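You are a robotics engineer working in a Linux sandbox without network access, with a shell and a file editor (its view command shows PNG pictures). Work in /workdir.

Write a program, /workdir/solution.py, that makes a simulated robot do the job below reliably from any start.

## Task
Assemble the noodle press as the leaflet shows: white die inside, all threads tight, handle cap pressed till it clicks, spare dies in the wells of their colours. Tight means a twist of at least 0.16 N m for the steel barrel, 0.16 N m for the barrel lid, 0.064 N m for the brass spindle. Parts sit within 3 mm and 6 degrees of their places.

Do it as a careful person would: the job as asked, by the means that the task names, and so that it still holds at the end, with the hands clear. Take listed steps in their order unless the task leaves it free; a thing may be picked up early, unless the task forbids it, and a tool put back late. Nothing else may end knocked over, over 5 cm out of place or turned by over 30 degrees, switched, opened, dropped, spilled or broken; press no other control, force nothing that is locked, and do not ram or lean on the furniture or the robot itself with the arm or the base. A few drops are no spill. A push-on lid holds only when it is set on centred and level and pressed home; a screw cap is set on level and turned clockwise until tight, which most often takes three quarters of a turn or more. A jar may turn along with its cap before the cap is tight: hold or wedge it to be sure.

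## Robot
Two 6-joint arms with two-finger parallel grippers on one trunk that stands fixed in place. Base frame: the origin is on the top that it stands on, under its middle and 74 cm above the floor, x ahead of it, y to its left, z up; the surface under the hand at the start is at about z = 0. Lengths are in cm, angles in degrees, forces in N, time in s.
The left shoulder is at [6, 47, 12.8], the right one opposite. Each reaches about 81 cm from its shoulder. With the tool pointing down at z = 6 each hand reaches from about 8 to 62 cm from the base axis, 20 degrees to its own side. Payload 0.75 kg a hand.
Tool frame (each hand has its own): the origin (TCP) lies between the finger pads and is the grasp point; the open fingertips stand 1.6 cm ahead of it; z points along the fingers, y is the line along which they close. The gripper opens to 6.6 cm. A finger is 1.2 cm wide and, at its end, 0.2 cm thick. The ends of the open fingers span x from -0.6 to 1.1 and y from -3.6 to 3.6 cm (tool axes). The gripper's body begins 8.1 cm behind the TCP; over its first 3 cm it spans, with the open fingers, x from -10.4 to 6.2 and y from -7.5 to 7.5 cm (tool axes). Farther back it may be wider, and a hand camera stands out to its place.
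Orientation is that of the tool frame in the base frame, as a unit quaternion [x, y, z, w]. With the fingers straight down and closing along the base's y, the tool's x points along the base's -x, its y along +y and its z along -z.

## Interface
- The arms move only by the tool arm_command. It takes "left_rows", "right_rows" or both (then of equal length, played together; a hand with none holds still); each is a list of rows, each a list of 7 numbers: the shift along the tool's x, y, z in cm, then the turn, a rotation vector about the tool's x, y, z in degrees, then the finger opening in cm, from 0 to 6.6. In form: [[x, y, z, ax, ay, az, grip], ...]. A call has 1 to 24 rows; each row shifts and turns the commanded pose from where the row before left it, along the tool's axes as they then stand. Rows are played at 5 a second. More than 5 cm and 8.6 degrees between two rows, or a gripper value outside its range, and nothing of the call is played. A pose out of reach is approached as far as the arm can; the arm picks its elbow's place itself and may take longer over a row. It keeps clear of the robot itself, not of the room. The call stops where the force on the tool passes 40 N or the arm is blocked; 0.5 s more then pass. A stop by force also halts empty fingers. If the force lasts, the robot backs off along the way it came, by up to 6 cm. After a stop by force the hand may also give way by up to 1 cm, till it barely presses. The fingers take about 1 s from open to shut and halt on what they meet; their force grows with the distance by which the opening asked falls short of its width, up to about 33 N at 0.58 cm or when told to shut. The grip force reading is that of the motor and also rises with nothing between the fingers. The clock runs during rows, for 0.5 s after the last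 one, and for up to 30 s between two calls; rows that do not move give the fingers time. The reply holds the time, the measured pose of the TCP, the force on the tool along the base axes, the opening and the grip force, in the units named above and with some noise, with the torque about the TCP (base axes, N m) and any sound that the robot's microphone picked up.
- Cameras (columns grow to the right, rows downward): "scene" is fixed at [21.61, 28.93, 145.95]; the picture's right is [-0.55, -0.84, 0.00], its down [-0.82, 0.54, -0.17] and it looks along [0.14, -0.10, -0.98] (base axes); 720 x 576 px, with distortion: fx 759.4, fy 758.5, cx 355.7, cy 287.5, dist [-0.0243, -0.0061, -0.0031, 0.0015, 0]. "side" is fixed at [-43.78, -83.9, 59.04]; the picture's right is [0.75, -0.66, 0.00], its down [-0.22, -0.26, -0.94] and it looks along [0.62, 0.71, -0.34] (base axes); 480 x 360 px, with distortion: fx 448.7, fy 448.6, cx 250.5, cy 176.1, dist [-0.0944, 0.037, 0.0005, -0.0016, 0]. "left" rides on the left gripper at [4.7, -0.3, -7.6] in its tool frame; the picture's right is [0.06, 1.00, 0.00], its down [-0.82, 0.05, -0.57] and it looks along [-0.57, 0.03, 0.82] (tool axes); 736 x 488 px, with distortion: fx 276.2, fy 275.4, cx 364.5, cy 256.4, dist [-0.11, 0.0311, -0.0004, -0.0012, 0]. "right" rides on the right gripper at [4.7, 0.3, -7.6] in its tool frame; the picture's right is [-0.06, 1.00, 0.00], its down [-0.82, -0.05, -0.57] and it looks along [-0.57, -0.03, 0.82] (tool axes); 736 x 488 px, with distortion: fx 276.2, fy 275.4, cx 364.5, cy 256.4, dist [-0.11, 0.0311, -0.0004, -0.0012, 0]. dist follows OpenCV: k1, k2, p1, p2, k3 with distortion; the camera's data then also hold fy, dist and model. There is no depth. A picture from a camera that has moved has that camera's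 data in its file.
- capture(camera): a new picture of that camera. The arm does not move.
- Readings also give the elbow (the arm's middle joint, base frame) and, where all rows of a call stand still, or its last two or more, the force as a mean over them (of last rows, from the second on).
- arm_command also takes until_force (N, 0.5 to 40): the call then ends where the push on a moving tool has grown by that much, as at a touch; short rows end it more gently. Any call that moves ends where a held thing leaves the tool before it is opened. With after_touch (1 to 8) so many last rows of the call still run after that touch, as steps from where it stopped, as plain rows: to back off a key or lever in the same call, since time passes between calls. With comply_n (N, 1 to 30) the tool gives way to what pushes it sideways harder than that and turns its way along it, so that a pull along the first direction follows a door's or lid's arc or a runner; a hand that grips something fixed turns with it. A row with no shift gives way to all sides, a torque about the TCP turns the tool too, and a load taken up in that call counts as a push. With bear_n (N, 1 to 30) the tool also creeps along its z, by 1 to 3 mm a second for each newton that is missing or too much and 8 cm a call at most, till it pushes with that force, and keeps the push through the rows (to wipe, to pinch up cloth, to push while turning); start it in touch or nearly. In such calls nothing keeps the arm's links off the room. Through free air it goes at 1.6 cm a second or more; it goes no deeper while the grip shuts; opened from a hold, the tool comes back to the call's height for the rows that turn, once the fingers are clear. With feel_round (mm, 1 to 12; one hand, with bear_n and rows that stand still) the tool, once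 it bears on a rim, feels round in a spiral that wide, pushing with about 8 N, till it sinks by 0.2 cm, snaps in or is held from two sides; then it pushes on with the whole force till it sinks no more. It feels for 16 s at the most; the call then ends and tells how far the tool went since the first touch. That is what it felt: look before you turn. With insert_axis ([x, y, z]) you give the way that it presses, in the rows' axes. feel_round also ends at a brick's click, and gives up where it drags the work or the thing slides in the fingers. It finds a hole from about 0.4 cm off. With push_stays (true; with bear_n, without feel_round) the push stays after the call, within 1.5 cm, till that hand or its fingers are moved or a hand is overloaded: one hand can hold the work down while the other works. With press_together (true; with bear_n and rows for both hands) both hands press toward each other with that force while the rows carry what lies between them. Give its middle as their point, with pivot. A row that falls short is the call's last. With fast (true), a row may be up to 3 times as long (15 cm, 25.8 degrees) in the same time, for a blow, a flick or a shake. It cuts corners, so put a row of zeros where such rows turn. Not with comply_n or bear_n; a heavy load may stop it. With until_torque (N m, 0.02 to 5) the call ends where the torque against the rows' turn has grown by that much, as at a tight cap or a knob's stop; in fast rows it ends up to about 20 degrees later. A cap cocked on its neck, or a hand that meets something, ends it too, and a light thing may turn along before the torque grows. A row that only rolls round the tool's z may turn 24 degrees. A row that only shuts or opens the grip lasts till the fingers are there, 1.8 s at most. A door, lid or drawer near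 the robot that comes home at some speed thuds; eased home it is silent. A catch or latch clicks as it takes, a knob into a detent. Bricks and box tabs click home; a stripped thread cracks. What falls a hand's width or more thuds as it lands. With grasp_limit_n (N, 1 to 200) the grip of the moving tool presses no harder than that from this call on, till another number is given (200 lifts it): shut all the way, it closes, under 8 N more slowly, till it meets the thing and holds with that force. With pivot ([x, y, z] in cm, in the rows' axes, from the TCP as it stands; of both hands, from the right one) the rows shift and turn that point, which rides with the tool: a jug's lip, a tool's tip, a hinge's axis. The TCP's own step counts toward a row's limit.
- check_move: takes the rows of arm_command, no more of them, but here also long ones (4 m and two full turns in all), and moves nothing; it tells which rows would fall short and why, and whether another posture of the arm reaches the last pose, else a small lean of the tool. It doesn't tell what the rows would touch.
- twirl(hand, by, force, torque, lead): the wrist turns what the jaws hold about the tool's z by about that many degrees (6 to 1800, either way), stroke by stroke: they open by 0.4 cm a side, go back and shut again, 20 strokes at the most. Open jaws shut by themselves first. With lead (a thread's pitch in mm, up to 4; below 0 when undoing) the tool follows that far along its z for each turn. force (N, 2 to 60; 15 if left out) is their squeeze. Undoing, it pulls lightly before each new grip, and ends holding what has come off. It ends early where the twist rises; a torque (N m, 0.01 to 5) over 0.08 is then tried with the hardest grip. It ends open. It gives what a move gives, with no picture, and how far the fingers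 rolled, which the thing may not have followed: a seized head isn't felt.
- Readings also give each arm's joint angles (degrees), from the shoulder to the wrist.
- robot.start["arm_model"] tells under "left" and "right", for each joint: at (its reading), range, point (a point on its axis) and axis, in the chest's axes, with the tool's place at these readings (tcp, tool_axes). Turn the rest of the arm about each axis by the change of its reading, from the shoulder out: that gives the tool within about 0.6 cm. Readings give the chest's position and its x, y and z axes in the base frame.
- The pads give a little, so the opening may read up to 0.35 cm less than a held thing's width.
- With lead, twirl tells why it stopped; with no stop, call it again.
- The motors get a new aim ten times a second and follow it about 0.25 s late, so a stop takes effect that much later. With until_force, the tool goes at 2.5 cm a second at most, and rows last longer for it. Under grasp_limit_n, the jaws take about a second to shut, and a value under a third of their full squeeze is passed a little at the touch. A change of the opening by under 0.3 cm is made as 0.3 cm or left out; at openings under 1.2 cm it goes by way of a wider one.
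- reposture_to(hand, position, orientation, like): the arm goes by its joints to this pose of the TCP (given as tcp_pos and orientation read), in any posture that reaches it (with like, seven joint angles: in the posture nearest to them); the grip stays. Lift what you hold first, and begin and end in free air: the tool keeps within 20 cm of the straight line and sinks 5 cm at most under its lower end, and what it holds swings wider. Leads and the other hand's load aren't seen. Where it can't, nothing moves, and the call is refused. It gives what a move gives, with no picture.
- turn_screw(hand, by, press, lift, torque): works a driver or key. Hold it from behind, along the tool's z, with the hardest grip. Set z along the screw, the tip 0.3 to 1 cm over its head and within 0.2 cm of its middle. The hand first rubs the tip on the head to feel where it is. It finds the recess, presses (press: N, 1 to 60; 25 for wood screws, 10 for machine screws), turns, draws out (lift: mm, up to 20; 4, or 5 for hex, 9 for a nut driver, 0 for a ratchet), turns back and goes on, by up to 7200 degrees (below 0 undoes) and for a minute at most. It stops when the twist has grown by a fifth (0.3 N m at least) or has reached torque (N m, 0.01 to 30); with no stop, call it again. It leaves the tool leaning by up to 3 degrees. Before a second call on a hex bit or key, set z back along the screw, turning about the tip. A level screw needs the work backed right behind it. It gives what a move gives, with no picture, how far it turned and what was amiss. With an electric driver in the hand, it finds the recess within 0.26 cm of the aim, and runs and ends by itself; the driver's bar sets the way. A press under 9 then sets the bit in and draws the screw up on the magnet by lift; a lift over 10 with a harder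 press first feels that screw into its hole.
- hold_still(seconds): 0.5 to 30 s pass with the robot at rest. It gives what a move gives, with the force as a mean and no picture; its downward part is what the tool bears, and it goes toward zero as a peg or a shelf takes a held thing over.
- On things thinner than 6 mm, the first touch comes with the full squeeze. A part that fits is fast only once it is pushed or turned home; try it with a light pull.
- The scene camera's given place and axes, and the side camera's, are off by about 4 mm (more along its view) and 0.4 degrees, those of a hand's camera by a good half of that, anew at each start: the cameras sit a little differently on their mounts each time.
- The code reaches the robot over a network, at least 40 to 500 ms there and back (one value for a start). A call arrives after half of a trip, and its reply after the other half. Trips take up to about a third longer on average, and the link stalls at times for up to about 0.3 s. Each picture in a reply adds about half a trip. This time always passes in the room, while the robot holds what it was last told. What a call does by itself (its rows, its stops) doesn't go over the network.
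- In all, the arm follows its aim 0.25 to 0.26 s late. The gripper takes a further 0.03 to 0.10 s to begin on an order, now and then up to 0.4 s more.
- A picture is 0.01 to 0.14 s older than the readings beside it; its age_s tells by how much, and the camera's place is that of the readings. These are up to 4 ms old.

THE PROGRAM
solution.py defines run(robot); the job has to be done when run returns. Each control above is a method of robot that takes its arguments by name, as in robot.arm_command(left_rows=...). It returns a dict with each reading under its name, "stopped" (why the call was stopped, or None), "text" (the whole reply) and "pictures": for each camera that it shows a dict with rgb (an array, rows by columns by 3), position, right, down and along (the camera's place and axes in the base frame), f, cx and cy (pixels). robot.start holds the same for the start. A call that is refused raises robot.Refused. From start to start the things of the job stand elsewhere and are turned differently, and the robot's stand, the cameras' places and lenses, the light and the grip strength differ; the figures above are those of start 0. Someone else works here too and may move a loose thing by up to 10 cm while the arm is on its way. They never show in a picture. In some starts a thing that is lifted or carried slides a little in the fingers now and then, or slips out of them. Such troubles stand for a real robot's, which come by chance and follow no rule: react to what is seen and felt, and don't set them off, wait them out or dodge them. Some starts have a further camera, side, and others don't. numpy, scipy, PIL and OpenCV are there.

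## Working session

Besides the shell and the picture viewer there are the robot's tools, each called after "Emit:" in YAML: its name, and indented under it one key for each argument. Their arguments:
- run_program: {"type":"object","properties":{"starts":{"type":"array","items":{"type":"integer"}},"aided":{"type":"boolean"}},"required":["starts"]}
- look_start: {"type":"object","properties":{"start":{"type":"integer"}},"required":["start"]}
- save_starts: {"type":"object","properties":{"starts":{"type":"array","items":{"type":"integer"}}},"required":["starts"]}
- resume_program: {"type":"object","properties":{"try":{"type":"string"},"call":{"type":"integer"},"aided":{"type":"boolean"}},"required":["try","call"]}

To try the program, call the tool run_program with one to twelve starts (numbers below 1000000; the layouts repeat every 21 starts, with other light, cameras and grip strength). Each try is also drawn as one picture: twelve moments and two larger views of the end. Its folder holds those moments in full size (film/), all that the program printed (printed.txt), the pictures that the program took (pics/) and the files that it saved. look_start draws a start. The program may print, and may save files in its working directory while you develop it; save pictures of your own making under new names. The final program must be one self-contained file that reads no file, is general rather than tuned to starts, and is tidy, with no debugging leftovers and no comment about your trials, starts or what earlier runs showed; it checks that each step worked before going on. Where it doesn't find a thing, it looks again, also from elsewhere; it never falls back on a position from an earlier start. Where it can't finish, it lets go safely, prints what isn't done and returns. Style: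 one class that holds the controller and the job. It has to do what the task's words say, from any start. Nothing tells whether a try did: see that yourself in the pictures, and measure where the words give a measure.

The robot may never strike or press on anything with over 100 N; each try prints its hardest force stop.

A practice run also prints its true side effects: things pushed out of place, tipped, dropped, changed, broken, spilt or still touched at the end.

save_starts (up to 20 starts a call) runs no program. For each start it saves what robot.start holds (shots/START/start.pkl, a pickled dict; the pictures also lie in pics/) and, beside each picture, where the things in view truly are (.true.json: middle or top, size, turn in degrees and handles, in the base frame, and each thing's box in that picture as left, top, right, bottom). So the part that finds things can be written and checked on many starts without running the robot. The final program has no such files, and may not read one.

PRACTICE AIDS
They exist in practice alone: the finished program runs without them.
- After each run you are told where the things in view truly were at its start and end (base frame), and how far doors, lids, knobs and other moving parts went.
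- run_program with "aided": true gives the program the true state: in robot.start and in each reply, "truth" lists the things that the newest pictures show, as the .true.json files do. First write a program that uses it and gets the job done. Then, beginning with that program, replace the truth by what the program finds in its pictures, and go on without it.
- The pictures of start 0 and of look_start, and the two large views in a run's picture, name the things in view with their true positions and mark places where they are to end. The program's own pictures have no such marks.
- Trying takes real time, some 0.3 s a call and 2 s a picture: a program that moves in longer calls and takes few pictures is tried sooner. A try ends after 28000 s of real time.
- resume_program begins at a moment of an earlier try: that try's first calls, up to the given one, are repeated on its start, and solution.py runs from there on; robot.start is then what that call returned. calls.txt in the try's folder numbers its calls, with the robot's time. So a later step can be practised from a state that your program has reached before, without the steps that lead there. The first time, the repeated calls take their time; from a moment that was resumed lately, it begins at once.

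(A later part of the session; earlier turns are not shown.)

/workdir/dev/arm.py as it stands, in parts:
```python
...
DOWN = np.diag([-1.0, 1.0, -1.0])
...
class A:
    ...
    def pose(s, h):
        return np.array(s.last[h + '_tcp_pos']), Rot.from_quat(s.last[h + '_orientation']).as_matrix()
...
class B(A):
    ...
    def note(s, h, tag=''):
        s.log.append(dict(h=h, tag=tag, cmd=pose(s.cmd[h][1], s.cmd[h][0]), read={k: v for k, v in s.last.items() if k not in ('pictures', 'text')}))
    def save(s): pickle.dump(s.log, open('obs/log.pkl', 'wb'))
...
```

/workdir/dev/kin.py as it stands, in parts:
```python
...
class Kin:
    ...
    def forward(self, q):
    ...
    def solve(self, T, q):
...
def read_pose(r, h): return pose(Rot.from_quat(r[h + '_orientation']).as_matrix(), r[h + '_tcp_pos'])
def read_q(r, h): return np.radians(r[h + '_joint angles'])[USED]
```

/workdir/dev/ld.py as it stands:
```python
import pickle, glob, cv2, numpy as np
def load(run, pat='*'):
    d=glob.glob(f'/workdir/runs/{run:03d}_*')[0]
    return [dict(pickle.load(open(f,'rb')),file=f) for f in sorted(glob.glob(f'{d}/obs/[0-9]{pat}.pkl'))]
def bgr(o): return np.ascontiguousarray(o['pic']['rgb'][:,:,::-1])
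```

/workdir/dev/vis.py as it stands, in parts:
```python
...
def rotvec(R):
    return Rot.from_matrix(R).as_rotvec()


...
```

Emit:
run_program:
  starts: [1,2,3]

```text
start 1: the program ran to its end; ended at 207 s after 182 calls; force stops 0; side effects: none; picture: runs/005_start1/film.png
truly, at the start (base frame, cm): noodle bowl middle [41.0, 26.7, 3.3], turned -101.0 degrees; steel pillar middle [31.4, 28.0, 4.7], turned 71.0 degrees; steel pillar middle [31.5, 31.3, 4.7], turned -90.0 degrees; press bridge middle [37.1, 46.7, 2.0], turned -136.0 degrees; white noodle die middle [20.5, 45.0, 2.0], turned -170.0 degrees; red noodle die middle [39.5, -6.9, 2.0], turned -176.0 degrees; green noodle die middle [27.8, -25.0, 2.0], turned 28.0 degrees; yellow noodle die middle [39.2, -25.5, 2.0], turned 23.0 degrees; orange piston middle [15.0, 23.9, 1.9], turned 73.0 degrees; cross handle middle [53.2, -14.7, 1.3], turned 65.0 degrees; steel barrel middle [24.8, 29.9, 4.1], turned 61.0 degrees; barrel lid middle [25.1, 12.1, 2.4], turned -84.0 degrees; brass spindle middle [55.1, 7.8, 1.3], turned 20.0 degrees; handle cap middle [44.5, -23.3, 2.0], turned 115.0 degrees; pastry board middle [34.5, 8.8, 1.7], turned -90.0 degrees; press foot middle [39.1, 8.8, 2.6], turned -90.0 degrees
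truly, at the end (base frame, cm): noodle bowl middle [41.0, 26.7, 3.3], turned -101.0 degrees; steel pillar middle [31.4, 28.0, 4.7], turned 71.0 degrees; steel pillar middle [31.5, 31.3, 4.7], turned -90.0 degrees; press bridge middle [37.1, 46.7, 2.0], turned -136.0 degrees; white noodle die middle [20.5, 45.0, 2.0], turned -170.0 degrees; red noodle die middle [39.5, -6.9, 2.0], turned -176.0 degrees; green noodle die middle [27.8, -25.0, 2.0], turned 28.0 degrees; yellow noodle die middle [39.2, -25.5, 2.0], turned 23.0 degrees; orange piston middle [15.0, 23.9, 1.9], turned 73.0 degrees; cross handle middle [53.2, -14.7, 1.3], turned 65.0 degrees; steel barrel middle [24.8, 29.9, 4.1], turned 61.0 degrees; barrel lid middle [25.1, 12.1, 2.4], turned -84.0 degrees; brass spindle middle [55.1, 7.8, 1.3], turned 20.0 degrees; handle cap middle [44.5, -23.3, 2.0], turned 115.0 degrees; press foot middle [39.1, 8.8, 2.6], turned -90.0 degrees; pastry board middle [34.5, 8.8, 1.7], turned -90.0 degrees
.59] [ -5.  -15.  -39.7] None 166.6
left [42.8 10.2 14. ] err [-5.29 -2.2   0.58] [ -5.  -15.  -39.7] None 167.5
left [42.8 10.4 14. ] err [-5.12 -2.26  0.58] [ -5.  -15.  -39.7] None 168.3
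left [42.8 10.6 14. ] err [-5.06 -2.33  0.4 ] [ -4.9 -14.8 -39.6] None 169.2
left [42.8 10.8 14. ] err [-4.93 -2.35  0.34] [ -4.8 -14.8 -39.7] None 170.0
left [42.8 10.8 14.2] err [-4.91 -2.33  0.12] [ -4.9 -14.7 -39.7] None 170.9
left [42.8 10.8 14.4] err [-4.93 -2.22 -0.08] [ -4.8 -14.5 -39.7] None 171.7
left [42.8 10.8 14.6] err [-4.95 -2.14 -0.28] [ -4.7 -14.3 -39.8] None 172.6
left [42.8 10.8 14.8] err [-4.98 -2.09 -0.47] [ -4.5 -14.1 -39.8] None 173.4
left [42.8 10.8 15. ] err [-5.02 -2.03 -0.65] [ -4.5 -13.9 -39.7] None 174.2
left [42.8 10.8 15.2] err [-5.03 -2.02 -0.72] [ -4.3 -13.8 -39.7] None 175.1
left [42.8 10.8 15.4] err [-5.06 -1.99 -0.89] [ -4.2 -13.7 -39.7] None 175.9
left [42.8 10.8 15.6] err [-5.14 -1.9  -1.08] [ -4.1 -13.5 -39.7] None 176.8
left [42.8 10.8 15.4] err [-5.14 -1.91 -0.85] [ -4.1 -13.5 -39.7] None 177.6
left [42.8 10.8 15.2] err [-5.08 -1.97 -0.63] [ -4.2 -13.7 -39.7] None 178.5
left [42.8 10.8 15. ] err [-5.02 -2.06 -0.39] [ -4.5 -14.1 -39.7] None 179.3
left [42.8 10.8 14.8] err [-4.98 -2.14 -0.16] [ -4.7 -14.3 -39.8] None 180.2
left [42.8 10.8 14.6] err [-4.94 -2.19  0.04] [ -4.7 -14.4 -39.7] None 181.0
left [42.8 10.8 14.4] err [-4.91 -2.2   0.25] [ -4.8 -14.5 -39.7] None 181.9
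left [42.8 10.8 14.2] err [-4.88 -2.24  0.4 ] [ -4.9 -14.7 -39.6] None 182.7
left [42.8 10.8 14. ] err [-4.86 -2.29  0.5 ] [ -5.  -14.9 -39.7] None 183.6
left [42.8 10.8 13.8] err [-4.83 -2.33  0.66] [ -5.2 -15.  -39.8] None 184.4
left [42.8 10.8 13.6] err [-4.76 -2.38  0.84] [ -5.2 -15.1 -39.7] None 185.3
left [42.8 10.8 13.4] err [-4.73 -2.43  1.02] [ -5.4 -15.4 -39.8] None 186.1
left [42.8 10.8 13.2] err [-4.68 -2.49  1.09] [ -5.4 -15.4 -39.8] None 186.9
left [42.8 10.8 13.4] err [-4.68 -2.48  0.85] [ -5.4 -15.4 -39.8] None 187.8
left [42.8 10.8 13.6] err [-4.72 -2.41  0.61] [ -5.2 -15.1 -39.8] None 188.6
left [42.8 10.8 13.8] err [-4.79 -2.33  0.38] [ -5.2 -15.  -39.8] None 189.5
left [42.8 10.8 14. ] err [-4.84 -2.29  0.17] [ -4.9 -14.7 -39.7] None 190.3
left [42.8 10.8 14.2] err [-4.85 -2.28 -0.03] [ -4.9 -14.7 -39.7] None 191.2
left [42.8 10.8 14.4] err [-4.92 -2.15 -0.23] [ -4.7 -14.4 -39.7] None 192.0
left [42.8 10.8 14.6] err [-4.95 -2.11 -0.43] [ -4.7 -14.3 -39.8] None 192.9
left [42.8 10.8 14.8] err [-5.05 -2.02 -0.65] [ -4.5 -13.9 -39.7] None 193.7

start 2: the program ran to its end; ended at 186 s after 182 calls; force stops 1, the hardest at 40 N; side effects: none; picture: runs/005_start2/film.png
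truly, at the start (base frame, cm): noodle bowl middle [43.5, 28.3, 3.3], turned -90.0 degrees; steel pillar middle [32.9, 23.3, 4.7], turned 77.0 degrees; steel pillar middle [35.5, 31.3, 4.7], turned 177.0 degrees; press bridge middle [36.5, 47.4, 1.9], turned 114.0 degrees; white noodle die middle [21.1, 39.7, 2.0], turned -173.0 degrees; red noodle die middle [52.9, -16.2, 1.5], turned -157.0 degrees; green noodle die middle [37.8, -10.3, 2.0], turned 11.0 degrees; yellow noodle die middle [26.3, -10.8, 2.0], turned -4.0 degrees; orange piston middle [16.1, 33.5, 2.6], turned 90.0 degrees; cross handle middle [31.9, -23.5, 1.8], turned -33.0 degrees; steel barrel middle [23.5, 23.8, 4.1], turned -90.0 degrees; barrel lid middle [42.9, -23.6, 2.4], turned 156.0 degrees; brass spindle middle [31.3, -14.8, 2.5], turned 11.0 degrees; handle cap middle [26.9, 13.2, 2.0], turned -65.0 degrees; noodle press leaflet middle [61.9, 38.8, 13.3], turned -90.0 degrees; press foot middle [39.1, 8.8, 2.6], turned -90.0 degrees
truly, at the end (base frame, cm): noodle bowl middle [43.5, 28.3, 3.3], turned -90.0 degrees; steel pillar middle [32.9, 23.3, 4.7], turned 77.0 degrees; steel pillar middle [35.5, 31.3, 4.7], turned 177.0 degrees; press bridge middle [36.5, 47.4, 1.9], turned 114.0 degrees; white noodle die middle [21.1, 39.7, 2.0], turned -173.0 degrees; red noodle die middle [52.9, -16.2, 1.5], turned -157.0 degrees; green noodle die middle [37.8, -10.3, 2.0], turned 11.0 degrees; yellow noodle die middle [26.3, -10.8, 2.0], turned -4.0 degrees; orange piston middle [16.1, 33.5, 2.6], turned 90.0 degrees; cross handle middle [31.9, -23.5, 1.8], turned -33.0 degrees; steel barrel middle [23.5, 23.8, 4.1], turned -90.0 degrees; barrel lid middle [42.9, -23.6, 2.4], turned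 156.0 degrees; brass spindle middle [31.3, -14.8, 2.5], turned 11.0 degrees; handle cap middle [26.9, 13.2, 2.0], turned -65.0 degrees; noodle press leaflet middle [61.9, 38.8, 13.3], turned -90.0 degrees; yellow t-shirt middle [31.6, -41.2, 1.2], its own corners (two of the hem, then the upper outer ends) [[19.1, -34.1, 0.2], [20.4, -33.8, 1.2], [29.2, -42.2, 1.6], [29.7, -43.8, 0.5]], the middle of its top edge [21.8, -48.3, 0.9], 25% lying open
14. ] err [ 5.88 14.7   6.66] [-7.6  5.6 -2.6] None 148.8
left [42.8 10.  14. ] err [ 5.94 14.7   6.38] [-7.5  5.9 -2.6] None 149.6
left [42.8 10.2 14. ] err [ 5.97 14.66  6.34] [-7.5  5.9 -2.6] None 150.3
left [42.8 10.4 14. ] err [ 6.   14.66  6.02] [-7.3  6.2 -2.5] None 151.1
left [42.8 10.6 14. ] err [ 6.02 14.64  5.81] [-7.2  6.4 -2.5] None 151.8
left [42.8 10.8 14. ] err [ 6.07 14.65  5.67] [-7.2  6.5 -2.5] None 152.6
left [42.8 10.8 14.2] err [ 6.06 14.67  5.47] [-7.2  6.5 -2.5] None 153.3
left [42.8 10.8 14.4] err [ 6.01 14.69  5.36] [-7.1  6.7 -2.5] None 154.1
left [42.8 10.8 14.6] err [ 6.07 14.78  5.56] [-7.2  6.4 -2.5] None 154.8
left [42.8 10.8 14.8] err [ 6.07 14.81  5.64] [-7.3  6.3 -2.6] None 155.6
left [42.8 10.8 15. ] err [ 6.05 14.83  5.72] [-7.3  6.3 -2.8] None 156.3
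left [42.8 10.8 15.2] err [ 6.08 14.96  5.9 ] [-7.3  6.1 -2.6] None 157.1
left [42.8 10.8 15.4] err [ 6.09 14.95  5.99] [-7.5  6.  -2.8] None 157.8
left [42.8 10.8 15.6] err [ 6.1  14.97  6.06] [-7.5  5.9 -2.8] None 158.5
left [42.8 10.8 15.4] err [ 6.12 14.99  6.31] [-7.5  5.9 -2.8] None 159.3
left [42.8 10.8 15.2] err [ 6.2  14.97  6.44] [-7.6  5.6 -2.8] None 160.0
left [42.8 10.8 15. ] err [ 6.19 14.96  6.31] [-7.5  5.7 -2.6] None 160.8
left [42.8 10.8 14.8] err [ 6.2  14.94  6.14] [-7.5  6.  -2.5] None 161.5
left [42.8 10.8 14.6] err [ 6.24 14.93  6.25] [-7.5  5.9 -2.4] None 162.3
left [42.8 10.8 14.4] err [ 6.18 14.94  6.04] [-7.3  6.2 -2.4] None 163.0
left [42.8 10.8 14.2] err [ 6.22 14.93  6.1 ] [-7.5  6.1 -2.3] None 163.8
left [42.8 10.8 14. ] err [ 6.19 14.92  5.84] [-7.3  6.3 -2.2] None 164.5
left [42.8 10.8 13.8] err [ 6.21 14.88  5.91] [-7.3  6.3 -2.2] None 165.3
left [42.8 10.8 13.6] err [ 6.16 14.87  5.74] [-7.3  6.4 -2.2] None 166.1
left [42.8 10.8 13.4] err [ 6.19 14.83  5.89] [-7.3  6.3 -2.2] None 166.8
left [42.8 10.8 13.2] err [ 6.15 14.82  5.71] [-7.2  6.5 -2.2] None 167.6
left [42.8 10.8 13.4] err [ 6.13 14.8   5.51] [-7.2  6.5 -2.2] None 168.3
left [42.8 10.8 13.6] err [ 6.02 14.82  5.41] [-7.2  6.8 -2.3] None 169.1
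left [42.8 10.8 13.8] err [ 5.99 14.83  5.26] [-7.1  6.8 -2.3] None 169.8
left [42.8 10.8 14. ] err [ 6.05 14.82  5.56] [-7.2  6.4 -2.4] None 170.6
left [42.8 10.8 14.2] err [ 6.   14.85  5.49] [-7.2  6.5 -2.5] None 171.3
left [42.8 10.8 14.4] err [ 6.02 14.84  5.61] [-7.3  6.5 -2.6] None 172.1
left [42.8 10.8 14.6] err [ 6.04 14.84  5.75] [-7.3  6.3 -2.5] None 172.8
left [42.8 10.8 14.8] err [ 6.04 14.87  5.89] [-7.5  6.1 -2.8] None 173.6

start 3: the program ran to its end; ended at 189 s after 182 calls; force stops 0; side effects: none; picture: runs/005_start3/film.png
truly, at the start (base frame, cm): noodle bowl middle [43.5, 28.3, 3.3], turned -90.0 degrees; steel pillar middle [34.5, 22.5, 4.7], turned -13.0 degrees; steel pillar middle [33.7, 35.3, 4.7], turned 35.0 degrees; press bridge middle [42.2, 46.5, 2.0], turned -43.0 degrees; white noodle die middle [24.0, 44.0, 2.0], turned 91.0 degrees; red noodle die middle [30.7, -15.4, 2.0], turned 119.0 degrees; green noodle die middle [28.5, -8.1, 2.0], turned -101.0 degrees; yellow noodle die middle [24.7, 16.4, 2.0], turned 178.0 degrees; orange piston middle [15.1, 33.4, 1.9], turned -128.0 degrees; cross handle middle [46.3, -23.2, 1.8], turned -103.0 degrees; steel barrel middle [15.1, 21.5, 3.6], turned 106.0 degrees; barrel lid middle [45.0, -9.8, 2.4], turned -19.0 degrees; brass spindle middle [53.1, 13.4, 1.4], turned 14.0 degrees; handle cap middle [16.0, -7.1, 0.8], turned 61.0 degrees; press foot middle [39.1, 8.8, 2.6], turned -90.0 degrees; pastry board middle [34.5, 8.8, 1.7], turned -90.0 degrees
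truly, at the end (base frame, cm): noodle bowl middle [43.5, 28.3, 3.3], turned -90.0 degrees; steel pillar middle [34.5, 22.5, 4.7], turned -13.0 degrees; steel pillar middle [33.7, 35.3, 4.7], turned 35.0 degrees; press bridge middle [42.2, 46.5, 2.0], turned -43.0 degrees; white noodle die middle [24.0, 44.0, 2.0], turned 91.0 degrees; red noodle die middle [30.7, -15.4, 2.0], turned 119.0 degrees; green noodle die middle [28.5, -8.1, 2.0], turned -101.0 degrees; yellow noodle die middle [24.7, 16.4, 2.0], turned 178.0 degrees; orange piston middle [15.1, 33.4, 1.9], turned -128.0 degrees; cross handle middle [46.3, -23.2, 1.8], turned -103.0 degrees; steel barrel middle [15.1, 21.5, 3.6], turned 106.0 degrees; barrel lid middle [45.0, -9.8, 2.4], turned -19.0 degrees; brass spindle middle [53.1, 13.4, 1.4], turned 14.0 degrees; handle cap middle [16.0, -7.1, 0.8], turned 61.0 degrees; press foot middle [39.1, 8.8, 2.6], turned -90.0 degrees; pastry board middle [34.5, 8.8, 1.7], turned -90.0 degrees
.98] [ -5.3 -15.3 -40. ] None 151.6
left [42.8 10.2 14. ] err [-5.4  -2.25  0.96] [ -5.3 -15.3 -40. ] None 152.3
left [42.8 10.4 14. ] err [-5.23 -2.29  0.93] [ -5.3 -15.3 -40. ] None 153.1
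left [42.8 10.6 14. ] err [-5.09 -2.39  0.92] [ -5.3 -15.1 -40. ] None 153.8
left [42.8 10.8 14. ] err [-4.94 -2.41  0.84] [ -5.2 -15.  -40. ] None 154.6
left [42.8 10.8 14.2] err [-4.94 -2.4   0.63] [ -5.2 -15.  -40. ] None 155.3
left [42.8 10.8 14.4] err [-5.   -2.35  0.41] [ -5.  -14.9 -40. ] None 156.1
left [42.8 10.8 14.6] err [-5.06 -2.27  0.19] [ -4.9 -14.7 -40. ] None 156.8
left [42.8 10.8 14.8] err [-5.07 -2.25 -0.01] [ -4.9 -14.5 -40. ] None 157.6
left [42.8 10.8 15. ] err [-5.17 -2.13 -0.22] [ -4.7 -14.2 -40. ] None 158.3
left [42.8 10.8 15.2] err [-5.18 -2.11 -0.4 ] [ -4.6 -14.1 -40. ] None 159.1
left [42.8 10.8 15.4] err [-5.25 -2.01 -0.61] [ -4.5 -13.8 -40. ] None 159.8
left [42.8 10.8 15.6] err [-5.29 -1.93 -0.77] [ -4.2 -13.6 -40. ] None 160.6
left [42.8 10.8 15.4] err [-5.29 -1.94 -0.53] [ -4.2 -13.6 -40. ] None 161.3
left [42.8 10.8 15.2] err [-5.26 -2.   -0.31] [ -4.5 -13.8 -40. ] None 162.1
left [42.8 10.8 15. ] err [-5.19 -2.08 -0.08] [ -4.6 -14.1 -40. ] None 162.9
left [42.8 10.8 14.8] err [-5.14 -2.14  0.14] [ -4.7 -14.3 -40. ] None 163.6
left [42.8 10.8 14.6] err [-5.07 -2.22  0.39] [ -4.9 -14.5 -40. ] None 164.4
left [42.8 10.8 14.4] err [-5.02 -2.27  0.6 ] [ -5.  -14.8 -40. ] None 165.1
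left [42.8 10.8 14.2] err [-5.01 -2.3   0.81] [ -5.2 -14.9 -40. ] None 165.9
left [42.8 10.8 14. ] err [-4.91 -2.37  0.99] [ -5.3 -15.1 -40. ] None 166.7
left [42.8 10.8 13.8] err [-4.83 -2.39  1.17] [ -5.4 -15.3 -39.9] None 167.4
left [42.8 10.8 13.6] err [-4.79 -2.44  1.32] [ -5.4 -15.5 -39.9] None 168.2
left [42.8 10.8 13.4] err [-4.76 -2.47  1.48] [ -5.5 -15.6 -39.9] None 168.9
left [42.8 10.8 13.2] err [-4.77 -2.49  1.48] [ -5.6 -15.6 -40. ] None 169.7
left [42.8 10.8 13.4] err [-4.77 -2.48  1.25] [ -5.5 -15.6 -40. ] None 170.4
left [42.8 10.8 13.6] err [-4.79 -2.39  1.06] [ -5.4 -15.4 -40. ] None 171.2
left [42.8 10.8 13.8] err [-4.86 -2.33  0.82] [ -5.3 -15.1 -40. ] None 171.9
left [42.8 10.8 14. ] err [-4.9  -2.28  0.61] [ -5.2 -14.9 -40. ] None 172.7
left [42.8 10.8 14.2] err [-4.96 -2.2   0.37] [ -5.  -14.8 -40. ] None 173.4
left [42.8 10.8 14.4] err [-5.02 -2.15  0.18] [ -4.9 -14.5 -40. ] None 174.2
left [42.8 10.8 14.6] err [-5.07 -2.08 -0.02] [ -4.7 -14.3 -40. ] None 174.9
left [42.8 10.8 14.8] err [-5.08 -2.04 -0.13] [ -4.7 -14.2 -40. ] None 175.7
```

```bash
cd /workdir; head -4 runs/005_start1/printed.txt; grep -n -B1 -A1 -m1 -i "force\|stop" runs/005_start2/printed.txt | cut -c1-250; cd dev; python3 -c "
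from ld import *; from kin import *
for s in (1,2):
  L=pickle.load(open(f'../runs/005_start{s}/obs/log.pkl','rb'))
  for l in L[1:25]:
    h=l['h']; T=read_pose(l['read'],h); r=l['read']
    print(h,l['cmd'][:3,3].round(1),(T-l['cmd'])[:3,3].round(1),np.degrees(rotvec(T[:3,:3]@l['cmd'][:3,:3].T)).round(0),np.round(r[h+'_joint angles']).astype(int),r['time'],r['stopped'])
print(r.keys())
" | awk 'NR<14||(NR>24&&NR<40)||NR==49' | cut -c1-330
```

```text
right [ 25. -30.  25.] err [ 0.17  0.28 -0.15] [0.3 0.3 0.1] None 2.2
left [25. 35. 25.] err [ 0.14 -0.28 -0.02] [ 0.1  0.3 -0.1] None 3.9
left [21.9  8.3 23.6] err [ 1.66 25.26 -8.44] [ -6.9 -19.1 -60. ] stopped in row 4 (left hand): the arm was blocked (upper arm on something outside); the commanded pose is now the measured one 13.4
left [42.5 37.6 15. ] err [12.39 -7.64  1.05] [ -5.6 -15.1 -38.9] None 17.7
2-left [25. 35. 25.] err [ 0.27 -0.11 -0.09] [-0.1 -0.2  0.2] None 4.3
3:left [19.8 31.7 23. ] err [ 0.61  0.78 -0.86] [0.4 0.7 1.2] stopped in row 10 (left hand): the arm was blocked (upper arm on something outside); the commanded pose is now the measured one 51.2
4-left [18.6  1.1 14.3] err [ 2.19 31.24  7.6 ] [ -8.7   0.4 -23.2] stopped in row 2 (left hand): the arm was blocked; the commanded pose is now the measured one 52.2
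left [25. 35. 25.] [ 0.1 -0.3 -0. ] [ 0.  0. -0.] [ 33 -24   0 110   0  95  32] 3.9 None
left [29.7 30.3 14. ] [ 0.1 -0.1  0.5] [-0. -1.  0.] [  9 -19   0 137  49  60 -90] 6.7 None
left [23.2 14.5 18.8] [-0.   0.4  0.1] [-0. -1. -0.] [ 73  -4   0 105 -22  73  65] 9.4 None
left [23.7 36.9 14.3] [-0.1 -0.1  0. ] [ 0. -0. -1.] [  8 -56   0 156  31  48 -52] 11.9 None
left [21.9  8.3 23.6] [ 1.7 25.3 -8.4] [ -7. -19. -60.] [ 43 -50   0 151  -9  43  19] 13.4 stopped in row 4 (left hand): the arm was blocked (upper arm on something outside); the commanded pose is now the measured one
left [42.5 37.6 15. ] [12.4 -7.6  1. ] [ -6. -15. -39.] [   6   57    0   20   44  121 -136] 17.7 None
left [20.8 17.7 25.5] [ 3.3 11.7 -5.9] [ -5. -15. -40.] [ 36 -38   0 134  13  58 -30] 21.1 None
left [37.2 35.1 14.2] [11.8 -4.5 -0.9] [ -5. -15. -40.] [   6   12    0  102   44   58 -120] 23.7 None
left [25.9 33.1 15.2] [14.   3.3 -4.3] [ -6. -14. -39.] [  -3    4    0  118   43   67 -126] 25.4 None
left [26.1  5.5 14.2] [-3.7  9.9 -4. ] [ -5. -15. -40.] [ 77 -10   0 136 -54  33 100] 28.7 None
left [31.8  2.2 20.9] [-9.   8.1 -2.8] [ -5. -16. -40.] [ 73   1   0 101 -16  67  47] 30.4 None
left [20.9 17.4 22.3] [ 3.5 11.2 -5.7] [ -5. -15. -40.] [ 33 -43   0 148  28  37 -52] 32.6 None
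left [36.6 21.6 25.3] [ 1.1  1.2 -1.5] [ -6. -15. -39.] [ 35   2   0  86   5  84 -63] 34.7 None
left [25. 35. 25.] [ 0.3 -0.1 -0.1] [-0. -0.  0.] [ 32 -25   0 110   0  94  32] 4.3 None
left [29.7 30.3 14. ] [0.1 0.  0.5] [ 0. -1.  0.] [  9 -19   0 137  49  60 -90] 7.1 None
left [23.2 14.5 18.8] [-0.1  0.4 -0. ] [ 0. -1. -0.] [ 73  -4   0 105 -22  73  66] 9.5 None
left [23.7 36.9 14.3] [0.1 0.  0.1] [ 0. -1. -0.] [  7 -56   0 156  32  48 -53] 11.8 None
left [21.9  8.3 23.6] [0.  0.3 0. ] [ 0. -1. -0.] [ 76  17   0  68 -19 104 103] 14.7 None
left [42.5 37.6 15. ] [-0.3 -0.1  0.2] [-0. -0.  0.] [  -7   13    0  101   43   88 -129] 19.2 None
left [20.8 17.7 25.5] [-0.1  0.3 -0.1] [-0. -1. -0.] [ 68 -15   0 103  -8  80  48] 22.2 None
left [37.2 35.1 14.2] [-0.3 -0.1  0.5] [-0. -1. -0.] [ 11 -16   0 128  24  48 -63] 24.7 None
left [25.9 33.1 15.2] [0.3 0.1 0. ] [ 0. -1.  0.] [ 16 -34   0 141  27  57 -55] 26.1 None
left [26.1  5.5 14.2] [0.2 0.4 0. ] [ 0. -1. -1.] [ 75  18   0  86 -27  74 102] 28.7 None
left [31.8  2.2 20.9] [-0.1 -0.  -0.1] [ 0. -1. -0.] [ 62  41   0  31  -6 111  69] 30.2 None
left [20.9 17.4 22.3] [ 0.1 -0.3 -0.3] [ 1. -0.  1.] [ 77 -17   0 114 -26  67  59] 32.2 None
left [36.6 21.6 25.3] [-0.3  0.   0.2] [ 0. -1.  0.] [ 36   9   0  74   7 100 -20] 34.0 None
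left [21.9 33.9 18.8] [ 0.2 -0.1  0.2] [ 0. -1. -0.] [ 17 -41   0 136  25  72 -60] 36.1 None
left [39.  30.5 24.6] [-0.4  0.1  0.2] [-0. -0.  0.] [ 19  -4   0  92  14  85 -54] 38.1 None
dict_keys(['stopped', 'time', 'left_tcp_pos', 'left_orientation', 'left_force', 'left_torque', 'left_width', 'left_gripper_force', 'left_joint angles', 'left_elbow', 'right_tcp_pos', 'right_orientation', 'right_force', 'right_torque', 'right_width', 'right_gripper_force', 'right_joint angles', 'right_elbow', "left joints allow a
```

```bash
cd /workdir/dev; cat > an1.py <<'EOF'
from ld import *; from kin import *
np.set_printoptions(linewidth=200,suppress=True,precision=2)
for s in (1,3):
  L=pickle.load(open(f'../runs/005_start{s}/obs/log.pkl','rb')); S=pickle.load(open(f'../runs/005_start{s}/obs/start.pkl','rb'))
  K={h:Kin(S,h) for h in ('left','right')}; off={h:np.eye(4) for h in K}
  rows=[]
  for l in L:
    h=l['h']; r=l['read']; T=read_pose(r,h)
    if r['stopped']: off[h]=T@inv(l['cmd']); print('stop',r['time'],r['stopped'][:90],r[h+'_joint angles'],r[h+'_elbow'])
    C=off[h]@l['cmd']; q0=read_q(r,h); q,_=K[h].solve(T,q0); qc,_=K[h].solve(C,q0)
    J=K[h].forward(q)[1]; tau=(J[:3].T@np.array(r[h+'_force'])/100+J[3:].T@np.array(r[h+'_torque']))
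    rows.append((l['tag'],h,np.degrees(q),np.degrees(qc-q),tau,np.degrees(q-q0)))
  if s==3:
    for t,h,q,lag,tau,e in rows[-89:-61]+rows[-33::2]: print(t,q,lag,tau)
  A=np.array([r[3] for r in rows]); B=np.array([r[4] for r in rows])
  print('fk err',np.abs([r[5] for r in rows]).max(0))
  print('k',[np.polyfit(A[:,j],B[:,j],1).round(2) for j in range(6)], 'corr',[round(np.corrcoef(A[:,j],B[:,j])[0,1],2) for j in range(6)])
  print('lag pct',np.percentile(A[:50],[5,25,75,95],axis=0))
EOF
python3 an1.py
```

```text
stop 13.4 stopped in row 4 (left hand): the arm was blocked (upper arm on something outside); the co [42.9, -50.5, 0.0, 150.8, -8.9, 43.4, 18.8] [-8.21, 60.19, 36.5]
fk err [8.47 0.11 0.18 4.54 4.15 6.78]
k [array([0.  , 0.06]), array([-0.  ,  0.02]), array([-0.  ,  0.08]), array([-0.  ,  0.02]), array([0.  , 0.04]), array([-0., -0.])] corr [np.float64(0.15), np.float64(-0.03), np.float64(-0.01), np.float64(-0.09), np.float64(0.01), np.float64(-0.09)]
lag pct [[-41.39 -13.97 -33.41  -6.14 -14.28 -55.56]
 [ -5.11  -0.85  -2.37  -1.11  -0.24 -22.77]
 [  0.25   5.96   0.19   0.1    8.39   0.54]
 [  1.23  25.71  21.48  19.6   21.79   1.43]]
stop 13.3 stopped in row 4 (left hand): the arm was blocked; the commanded pose is now the measured  [45.8, -49.7, 0.0, 149.9, -11.7, 44.4, 22.5] [-7.19, 60.6, 36.8]
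step0 [52.72 17.43 83.39 -3.87 63.92 13.64] [ -5.97 -10.59  19.5    4.68 -12.45 -28.26] [-0.14  0.46  1.18  0.02  0.64 -0.01]
step0 [52.68 17.67 82.85 -3.83 64.05 13.68] [ -5.86 -10.55  19.52   4.61 -12.35 -28.21] [0.43 0.68 1.21 0.19 0.58 0.01]
step0 [52.7  17.94 82.38 -3.93 64.32 13.72] [ -5.8  -10.54  19.49   4.68 -12.39 -28.16] [-0.12  0.81  1.6   0.02  0.83 -0.  ]
step0 [52.72 18.31 81.68 -3.93 64.64 13.71] [ -5.75 -10.62  19.67   4.65 -12.49 -28.06] [0.03 0.54 1.27 0.09 0.67 0.03]
step0 [52.66 18.56 81.09 -3.88 64.98 13.51] [ -5.62 -10.58  19.74   4.57 -12.6  -27.77] [ 0.09  0.29  1.21  0.04  0.74 -0.01]
step0 [52.65 19.01 80.41 -3.88 65.21 13.49] [ -5.55 -10.74  19.9    4.53 -12.6  -27.66] [ 0.58  0.74  1.6   0.23  0.85 -0.02]
step0 [52.68 19.44 79.59 -3.89 65.61 13.6 ] [ -5.5  -10.88  20.21   4.51 -12.77 -27.68] [ 0.01  0.48  1.25  0.01  0.69 -0.02]
step0 [52.61 19.68 79.04 -3.84 65.91 13.39] [ -5.36 -10.83  20.23   4.44 -12.83 -27.39] [ 0.2   0.58  1.58  0.09  0.92 -0.04]
step0 [52.59 19.71 79.   -3.84 65.92 13.37] [ -5.41 -11.15  20.79   4.46 -13.08 -27.45] [ 0.61  0.15 -0.18  0.23 -0.19 -0.01]
step0 [52.6  19.68 79.71 -3.93 65.56 13.43] [ -5.49 -11.41  20.61   4.58 -12.95 -27.61] [-0.03 -0.14 -0.6  -0.03 -0.32 -0.01]
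step0 [52.63 19.79 80.05 -3.95 65.54 13.53] [ -5.6  -11.81  20.79   4.64 -13.16 -27.8 ] [-0.47 -0.1  -0.64 -0.17 -0.4  -0.02]
step0 [52.63 19.66 80.86 -3.91 64.94 13.56] [ -5.67 -11.97  20.49   4.63 -12.79 -27.91] [-0.45 -0.59 -1.15 -0.19 -0.57  0.03]
step0 [52.66 19.73 81.64 -3.91 64.78 13.66] [ -5.77 -12.32  20.22   4.66 -12.85 -28.1 ] [-0.03 -0.07 -1.03 -0.07 -0.68 -0.02]
step0 [52.72 19.65 82.2  -3.97 64.46 13.76] [ -5.9  -12.53  20.18   4.75 -12.76 -28.29] [ 0.11  0.01 -1.26  0.05 -0.9   0.02]
step0 [52.79 19.76 82.45 -3.97 64.37 13.85] [ -6.05 -12.92  20.44   4.78 -12.89 -28.47] [-0.2  -0.73 -1.72 -0.1  -0.91  0.01]
step0 [52.89 19.39 83.38 -4.01 63.81 14.  ] [ -6.21 -12.84  20.01   4.86 -12.55 -28.72] [ 0.05  0.43 -0.8   0.04 -0.73 -0.  ]
step0 [52.89 19.05 83.97 -3.95 63.66 13.99] [ -6.29 -12.78  19.93   4.83 -12.62 -28.8 ] [-0.59  0.64 -0.77 -0.28 -0.8  -0.03]
step0 [52.87 18.74 84.49 -3.95 63.44 13.99] [ -6.35 -12.75  19.91   4.87 -12.62 -28.9 ] [-0.11  0.23 -1.09 -0.1  -0.84 -0.03]
step0 [52.89 18.36 85.05 -3.96 63.26 14.02] [ -6.45 -12.65  19.85   4.91 -12.66 -29.03] [-0.08  0.01 -1.36 -0.07 -0.93 -0.  ]
step0 [53.02 17.92 85.9  -4.08 62.78 14.23] [ -6.66 -12.49  19.49   5.07 -12.39 -29.33] [-0.23 -0.07 -1.39 -0.13 -0.94 -0.02]
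step0 [53.03 17.89 85.92 -4.08 62.78 14.23] [ -6.58 -12.18  18.97   5.03 -12.18 -29.24] [-0.13  0.75  0.2  -0.01 -0.18  0.03]
step0 [53.02 17.88 85.58 -4.04 62.97 14.19] [ -6.5  -11.89  18.81   4.95 -12.15 -29.1 ] [ 0.36  0.65  0.53  0.15  0.06 -0.01]
step0 [52.96 17.78 84.93 -3.96 63.13 14.03] [ -6.36 -11.51  18.96   4.84 -12.1  -28.84] [-0.07  0.64  0.78  0.03  0.28  0.01]
step0 [53.   17.79 84.23 -4.06 63.48 14.07] [ -6.32 -11.24  19.16   4.91 -12.22 -28.79] [-0.08  0.39  1.03  0.02  0.55  0.01]
step0 [52.98 17.78 83.61 -4.03 63.67 13.98] [ -6.24 -10.95  19.27   4.85 -12.2  -28.61] [-0.08  0.77  1.28  0.01  0.58  0.  ]
step0 [52.95 17.74 82.97 -4.11 64.01 13.94] [ -6.13 -10.62  19.4    4.89 -12.31 -28.48] [ 0.01 -0.47  0.49 -0.02  0.52 -0.01]
step0 [52.89 18.12 82.15 -3.97 64.38 13.8 ] [ -5.99 -10.71  19.71   4.72 -12.46 -28.25] [0.02 0.25 1.22 0.06 0.8  0.03]
step0 [52.94 18.28 81.71 -4.15 64.64 13.89] [ -5.97 -10.59  19.64   4.87 -12.48 -28.24] [-0.37  0.02  1.03 -0.11  0.74  0.02]
step2 [51.82 18.72 81.32 -3.72 64.85 12.64] [ -6.01 -10.95  19.43   4.91 -12.16 -28.36] [-0.5   0.2  -0.01 -0.18 -0.12  0.01]
step2 [51.84 18.66 81.42 -3.74 65.24 12.7 ] [ -6.05 -11.34  19.18   4.92 -11.95 -28.42] [-0.07  0.02  0.11 -0.05  0.03  0.01]
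step2 [51.82 18.63 81.39 -3.67 65.8  12.64] [ -6.04 -11.76  19.04   4.85 -11.9  -28.36] [-0.03  0.28  0.17 -0.02 -0.03  0.02]
step2 [51.82 18.62 81.33 -3.68 66.3  12.65] [ -6.05 -12.18  18.93   4.85 -11.79 -28.37] [ 0.69  0.33  0.11  0.25 -0.11 -0.03]
step2 [51.84 18.63 81.1  -3.75 66.83 12.67] [ -6.06 -12.2   19.16   4.92 -12.31 -28.39] [-0.23  0.86  0.44 -0.11  0.   -0.02]
step2 [51.82 18.59 81.16 -3.7  66.25 12.66] [ -6.04 -11.72  19.28   4.88 -12.34 -28.38] [ 0.28 -0.36 -0.31  0.09 -0.03 -0.01]
step2 [51.79 18.56 81.16 -3.65 65.69 12.59] [ -5.99 -11.24  19.44   4.83 -12.39 -28.31] [-0.3  -0.05 -0.31 -0.13 -0.16 -0.01]
step2 [51.78 18.48 81.32 -3.64 65.19 12.56] [ -5.98 -10.71  19.44   4.82 -12.5  -28.29] [0.18 0.5  0.33 0.11 0.1  0.02]
step2 [51.67 18.59 81.3  -3.62 64.68 12.57] [ -5.86 -10.37  19.6    4.81 -12.59 -28.3 ] [-0.03 -0.26 -0.27 -0.03 -0.04  0.  ]
step2 [51.7  18.62 81.51 -3.73 64.1  12.66] [ -5.88  -9.92  19.52   4.93 -12.61 -28.39] [-0.21 -0.72 -0.56 -0.13 -0.07  0.  ]
step2 [51.71 18.7  81.82 -3.73 63.71 12.58] [ -5.89 -10.01  19.21   4.93 -12.21 -28.32] [ 0.06 -0.27  0.07  0.02  0.1  -0.  ]
step2 [51.66 18.69 81.81 -3.66 64.24 12.49] [ -5.85 -10.46  19.09   4.85 -12.15 -28.23] [ 0.16  0.25  0.55  0.04  0.25 -0.02]
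step2 [51.67 18.65 81.89 -3.67 64.62 12.53] [ -5.87 -10.88  18.87   4.85 -11.93 -28.26] [-0.23  0.17  0.24 -0.11  0.06  0.  ]
step2 [51.71 18.69 81.72 -3.72 65.32 12.56] [ -5.92 -11.37  18.88   4.9  -12.02 -28.29] [ 0.12  0.8   0.96  0.06  0.34 -0.01]
wait [51.71 18.64 81.52 -3.72 65.56 12.55] [ -5.92 -11.54  19.     4.89 -11.97 -28.27] [-0.2   0.05 -0.18 -0.04 -0.17  0.03]
wait [51.71 18.61 81.34 -3.6  65.71 12.5 ] [ -5.92 -11.51  19.18   4.78 -12.11 -28.22] [ 0.14  0.73  0.13  0.07 -0.21  0.  ]
wait [51.73 18.52 81.37 -3.68 65.68 12.55] [ -5.95 -11.43  19.15   4.85 -12.08 -28.27] [ 0.21  0.35  0.06  0.1  -0.11  0.02]
fk err [2.51 0.13 0.16 1.25 1.41 1.84]
k [array([0.01, 0.03]), array([-0.  ,  0.08]), array([-0.  ,  0.18]), array([ 0.  , -0.02]), array([-0.  ,  0.07]), array([0., 0.])] corr [np.float64(0.19), np.float64(-0.04), np.float64(-0.0), np.float64(0.11), np.float64(-0.03), np.float64(0.09)]
lag pct [[-38.17 -13.49 -33.68  -6.24 -13.77 -70.48]
 [ -4.19  -0.65  -2.5   -1.04  -0.19 -23.06]
 [  0.37   6.18   0.11   0.69   8.48   0.51]
 [  1.86  25.27  20.9   20.95  21.62   0.98]]
```

```bash
cd /workdir/dev; cat >> kin.py <<'EOF'
def fuse_q(K, r, h):
    """joint angles from the pose and joint readings together"""
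    q0 = read_q(r, h); T = read_pose(r, h); F, J = K.forward(q0)
    W = np.array([1 / 0.012] * 3 + [1 / np.radians(0.04)] * 3)
    e = W * np.r_[T[:3, 3] - F[:3, 3], rotvec(T[:3, :3] @ F[:3, :3].T)]; J = J * W[:, None]
    return q0 + np.linalg.solve(J.T @ J + np.eye(6) / np.radians(0.04) ** 2, J.T @ e)
EOF
cat >> arm.py <<'EOF'
class C(B):
    def moveq(s, h, q, tag='', **kw):
        T = s.kin[h].forward(q)[0]
        return s.move(h, T[:3, 3], T[:3, :3], tag=tag, quiet=True, **kw)
    def move(s, h, p, R, g=None, tag='', **kw):
        r = A.move(s, h, p, R, g, **kw)
        if r['stopped']: s.cmd[h] = s.pose(h)
        s.note(h, tag); return r
EOF
cat > ../solution.py <<'EOF'
import sys; sys.path.insert(0, '/workdir/dev')
from arm import *
def run(robot):
    a = C(robot); h = 'left'
    a.move('right', [30, -30, 20], DOWN, quiet=True)
    for i, P in enumerate(([42, 9, 14.], [28, 25, 14.])):
        a.move(h, P, DOWN, quiet=True)
        q = a.kin[h].solve(pose(DOWN, P), read_q(a.last, h))[0]
        for k in [1] * 6 + [-1] * 12 + [1] * 12 + [0] * 4:
            q = q + np.radians(0.4 * k) * np.array([1, 1, -1, 1, 1, 1]); a.moveq(h, q, 'ramp%d' % i)
    a.move(h, [42, 9, 14.], DOWN, g=0, quiet=True)
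    a.move(h, [42, 9, 6.], DOWN, quiet=True)
    for z in list(np.arange(5.5, -1, -0.5)) + list(np.arange(0, 6.1, 1)):
        r = a.move(h, [42, 9, z], DOWN, quiet=True, tag='press')
        if r['stopped']: break
    a.move(h, [42, 9, 14.], DOWN, quiet=True)
    a.save()
EOF
cat > an2.py <<'EOF'
from ld import *; from kin import *; import sys
np.set_printoptions(linewidth=200,suppress=True,precision=2)
for n,d in enumerate(sorted(glob.glob('../runs/006_*'))):
  L=pickle.load(open(d+'/obs/log.pkl','rb')); S=pickle.load(open(d+'/obs/start.pkl','rb'))
  K=Kin(S,'left'); h='left'; lags={}
  for l in L:
    r=l['read']
    if not l['tag']: continue
    q=fuse_q(K,r,h); qc,_=K.solve(l['cmd'],q); J=K.forward(q)[1]
    tau=(J[:3].T@np.array(r[h+'_force'])/100+J[3:].T@np.array(r[h+'_torque']))
    lags.setdefault(l['tag'],[]).append(np.degrees(qc-q))
    if n==0 and l['tag']=='ramp0': print(np.degrees(qc-q),tau,r[h+'_force'])
    if n==0 and l['tag']=='press': print(l['cmd'][2,3],r[h+'_tcp_pos'],np.degrees(qc-q),tau,r[h+'_force'])
  for t in ('ramp0','ramp1'): A=np.array(lags[t]); print(d,t,A[14:18].mean(0),A[26:30].mean(0),A[26:30].std(0))
EOF
```

```text
(no output)
```

Emit:
run_program:
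  starts: [0,4]

```text
start 0: the program ran to its end; ended at 72 s after 84 calls; force stops 1, the hardest at 43 N; side effects: none; picture: runs/006_start0/film.png
truly, at the start (base frame, cm): noodle bowl middle [41.9, 27.8, 3.3], turned 162.0 degrees; steel pillar middle [33.2, 44.9, 4.7], turned 77.0 degrees; steel pillar middle [32.5, 50.2, 3.5], turned 60.0 degrees; press bridge middle [40.4, 47.0, 2.0], turned -100.0 degrees; white noodle die middle [14.3, 25.5, 0.8], turned -96.0 degrees; red noodle die middle [29.1, -27.7, 2.0], turned -178.0 degrees; green noodle die middle [25.7, 11.8, 2.0], turned 112.0 degrees; yellow noodle die middle [39.5, -24.6, 2.0], turned -168.0 degrees; orange piston middle [15.6, 32.0, 2.5], turned 9.0 degrees; cross handle middle [53.0, -17.9, 1.4], turned -34.0 degrees; steel barrel middle [27.7, 26.4, 4.1], turned -93.0 degrees; barrel lid middle [22.6, 0.7, 2.4], turned -26.0 degrees; brass spindle middle [53.0, 8.9, 1.4], turned -8.0 degrees; handle cap middle [30.3, -12.1, 2.0], turned 123.0 degrees; noodle press leaflet middle [61.9, 38.8, 13.3], turned -90.0 degrees; press foot middle [39.1, 8.8, 2.6], turned -90.0 degrees
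truly, at the end (base frame, cm): noodle bowl middle [41.9, 27.8, 3.3], turned 162.0 degrees; steel pillar middle [33.2, 44.9, 4.7], turned 77.0 degrees; steel pillar middle [32.5, 50.2, 3.5], turned 60.0 degrees; press bridge middle [40.4, 47.0, 2.0], turned -100.0 degrees; white noodle die middle [14.3, 25.5, 0.8], turned -96.0 degrees; red noodle die middle [29.1, -27.7, 2.0], turned -178.0 degrees; green noodle die middle [25.7, 11.8, 2.0], turned 112.0 degrees; yellow noodle die middle [39.5, -24.6, 2.0], turned -168.0 degrees; orange piston middle [15.6, 32.0, 2.5], turned 9.0 degrees; cross handle middle [52.9, -18.0, 1.4], turned -34.0 degrees; steel barrel middle [27.7, 26.4, 4.1], turned -93.0 degrees; barrel lid middle [22.6, 0.7, 2.4], turned -26.0 degrees; brass spindle middle [53.0, 9.0, 1.4], turned -2.0 degrees; handle cap middle [30.3, -12.1, 2.0], turned 123.0 degrees; press foot middle [39.1, 8.8, 2.6], turned -90.0 degrees; pastry board middle [34.5, 8.8, 1.7], turned -90.0 degrees
left [42.  9. 14.] err [-0.06 -0.06 -1.6 ] [1.7 1.3 0.1] None 14.1
left [42.4  9.4 14.2] err [-0.08 -0.17 -1.62] [1.5 1.4 0.2] None 14.8
left [42.7  9.7 14.3] err [-0.05 -0.16 -1.63] [ 1.6  1.2 -0.1] None 15.6
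left [43.1 10.1 14.5] err [-0.12 -0.19 -1.64] [ 1.6  1.1 -0.1] None 16.4
left [43.4 10.4 14.6] err [-0.06 -0.15 -1.65] [1.4 1.3 0. ] None 17.1
left [43.8 10.8 14.8] err [-0.08 -0.19 -1.64] [1.5 1.2 0.1] None 17.9
left [44.1 11.2 15. ] err [-0.01 -0.18 -1.63] [1.4 1.1 0.2] None 18.6
left [43.8 10.8 14.8] err [ 0.22  0.11 -1.48] [1.5 0.5 0.2] None 19.4
left [42.   9.   2.5] err [ 0.25 -0.05  1.76] [-0.3 -0.5  0.3] None 67.9
left [42.  9.  2.] err [ 0.24 -0.04  2.26] [-0.6 -0.7  0.3] None 68.7
left [42.   9.   1.5] err [ 0.24 -0.04  2.75] [-0.6 -0.8  0.3] None 69.5
left [42.  9.  1.] err [ 0.3  -0.05  3.29] [-0.8 -0.9  0.1] stopped in row 1 (left hand): the force on the tool passed its limit at 43 N (the readings are from after the stop); the commanded pose is now the measured one 70.5
left [42.  9. 14.] err [-0.01  0.05 -1.63] [1.1 1.3 0.2] None 71.9

start 4: the program ran to its end; ended at 102 s after 85 calls; force stops 1, the hardest at 47 N; side effects: none; picture: runs/006_start4/film.png
truly, at the start (base frame, cm): noodle bowl middle [43.5, 28.3, 3.3], turned -90.0 degrees; steel pillar middle [31.5, 24.8, 4.7], turned -90.0 degrees; steel pillar middle [36.2, 46.9, 3.5], turned -54.0 degrees; press bridge middle [40.5, 40.8, 2.1], turned 0.0 degrees; white noodle die middle [16.1, 35.8, 1.5], turned 15.0 degrees; red noodle die middle [37.0, -24.2, 2.0], turned 109.0 degrees; green noodle die middle [36.7, -5.9, 2.0], turned -123.0 degrees; yellow noodle die middle [27.5, -7.2, 2.0], turned -90.0 degrees; orange piston middle [14.8, 23.4, 1.9], turned -14.0 degrees; cross handle middle [29.1, -25.2, 1.8], turned 78.0 degrees; steel barrel middle [27.8, 33.2, 4.1], turned -2.0 degrees; barrel lid middle [18.6, -6.0, 2.4], turned -105.0 degrees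; brass spindle middle [45.3, -19.6, 2.5], turned 136.0 degrees; handle cap middle [42.2, -29.5, 0.8], turned 110.0 degrees; press foot middle [39.1, 8.8, 2.6], turned -90.0 degrees; pastry board middle [34.5, 8.8, 1.7], turned -90.0 degrees
truly, at the end (base frame, cm): noodle bowl middle [43.5, 28.3, 3.3], turned -90.0 degrees; steel pillar middle [31.5, 24.8, 4.7], turned -90.0 degrees; steel pillar middle [36.2, 46.9, 3.5], turned -54.0 degrees; press bridge middle [40.5, 40.8, 2.1], turned 0.0 degrees; white noodle die middle [16.1, 35.8, 1.5], turned 15.0 degrees; red noodle die middle [37.0, -24.2, 2.0], turned 109.0 degrees; green noodle die middle [36.7, -5.9, 2.0], turned -123.0 degrees; yellow noodle die middle [27.5, -7.2, 2.0], turned -90.0 degrees; orange piston middle [14.8, 23.4, 1.9], turned -14.0 degrees; cross handle middle [29.1, -25.2, 1.8], turned 78.0 degrees; steel barrel middle [27.9, 33.2, 4.1], turned -2.0 degrees; barrel lid middle [18.6, -6.0, 2.4], turned -105.0 degrees; brass spindle middle [45.3, -19.6, 2.5], turned 136.0 degrees; handle cap middle [42.2, -29.5, 0.8], turned 110.0 degrees; press foot middle [39.1, 8.8, 2.6], turned -90.0 degrees; pastry board middle [34.5, 8.8, 1.7], turned -90.0 degrees
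left [42.  9. 14.] err [ 0.02 -0.2  -1.61] [ 1.1  1.  -0. ] None 18.0
left [42.4  9.4 14.2] err [-0.05 -0.28 -1.73] [1.2 1.5 0. ] None 19.2
left [42.7  9.7 14.3] err [-0.02 -0.29 -1.61] [1.2 1.4 0.1] None 20.4
left [43.1 10.1 14.5] err [-0.09 -0.3  -1.59] [1.2 1.4 0.1] None 21.5
left [43.4 10.4 14.6] err [-0.02 -0.32 -1.52] [1.1 1.2 0.1] None 22.7
left [43.8 10.8 14.8] err [-0.   -0.27 -1.6 ] [1.4 1.3 0.2] None 23.8
left [44.1 11.2 15. ] err [ 0.01 -0.21 -1.53] [1.2 1.3 0.3] None 25.0
left [42.   9.   2.5] err [ 0.16 -0.31  1.79] [-0.6 -0.7  0.2] None 95.4
left [42.  9.  2.] err [ 0.16 -0.31  2.28] [-0.7 -0.8  0.2] None 96.6
left [42.   9.   1.5] err [ 0.16 -0.31  2.78] [-1.  -1.   0.2] None 97.8
left [42.  9.  1.] err [ 0.16 -0.31  3.28] [-1.  -1.1  0.2] None 99.0
left [42.   9.   0.5] err [ 0.14 -0.53  3.84] [-1.5 -1.5  0. ] stopped in row 1 (left hand): the force on the tool passed its limit at 47 N (the readings are from after the stop); the commanded pose is now the measured one 100.2
left [42.  9. 14.] err [-0.1   0.31 -1.78] [1.6 1.4 0. ] None 101.9
```

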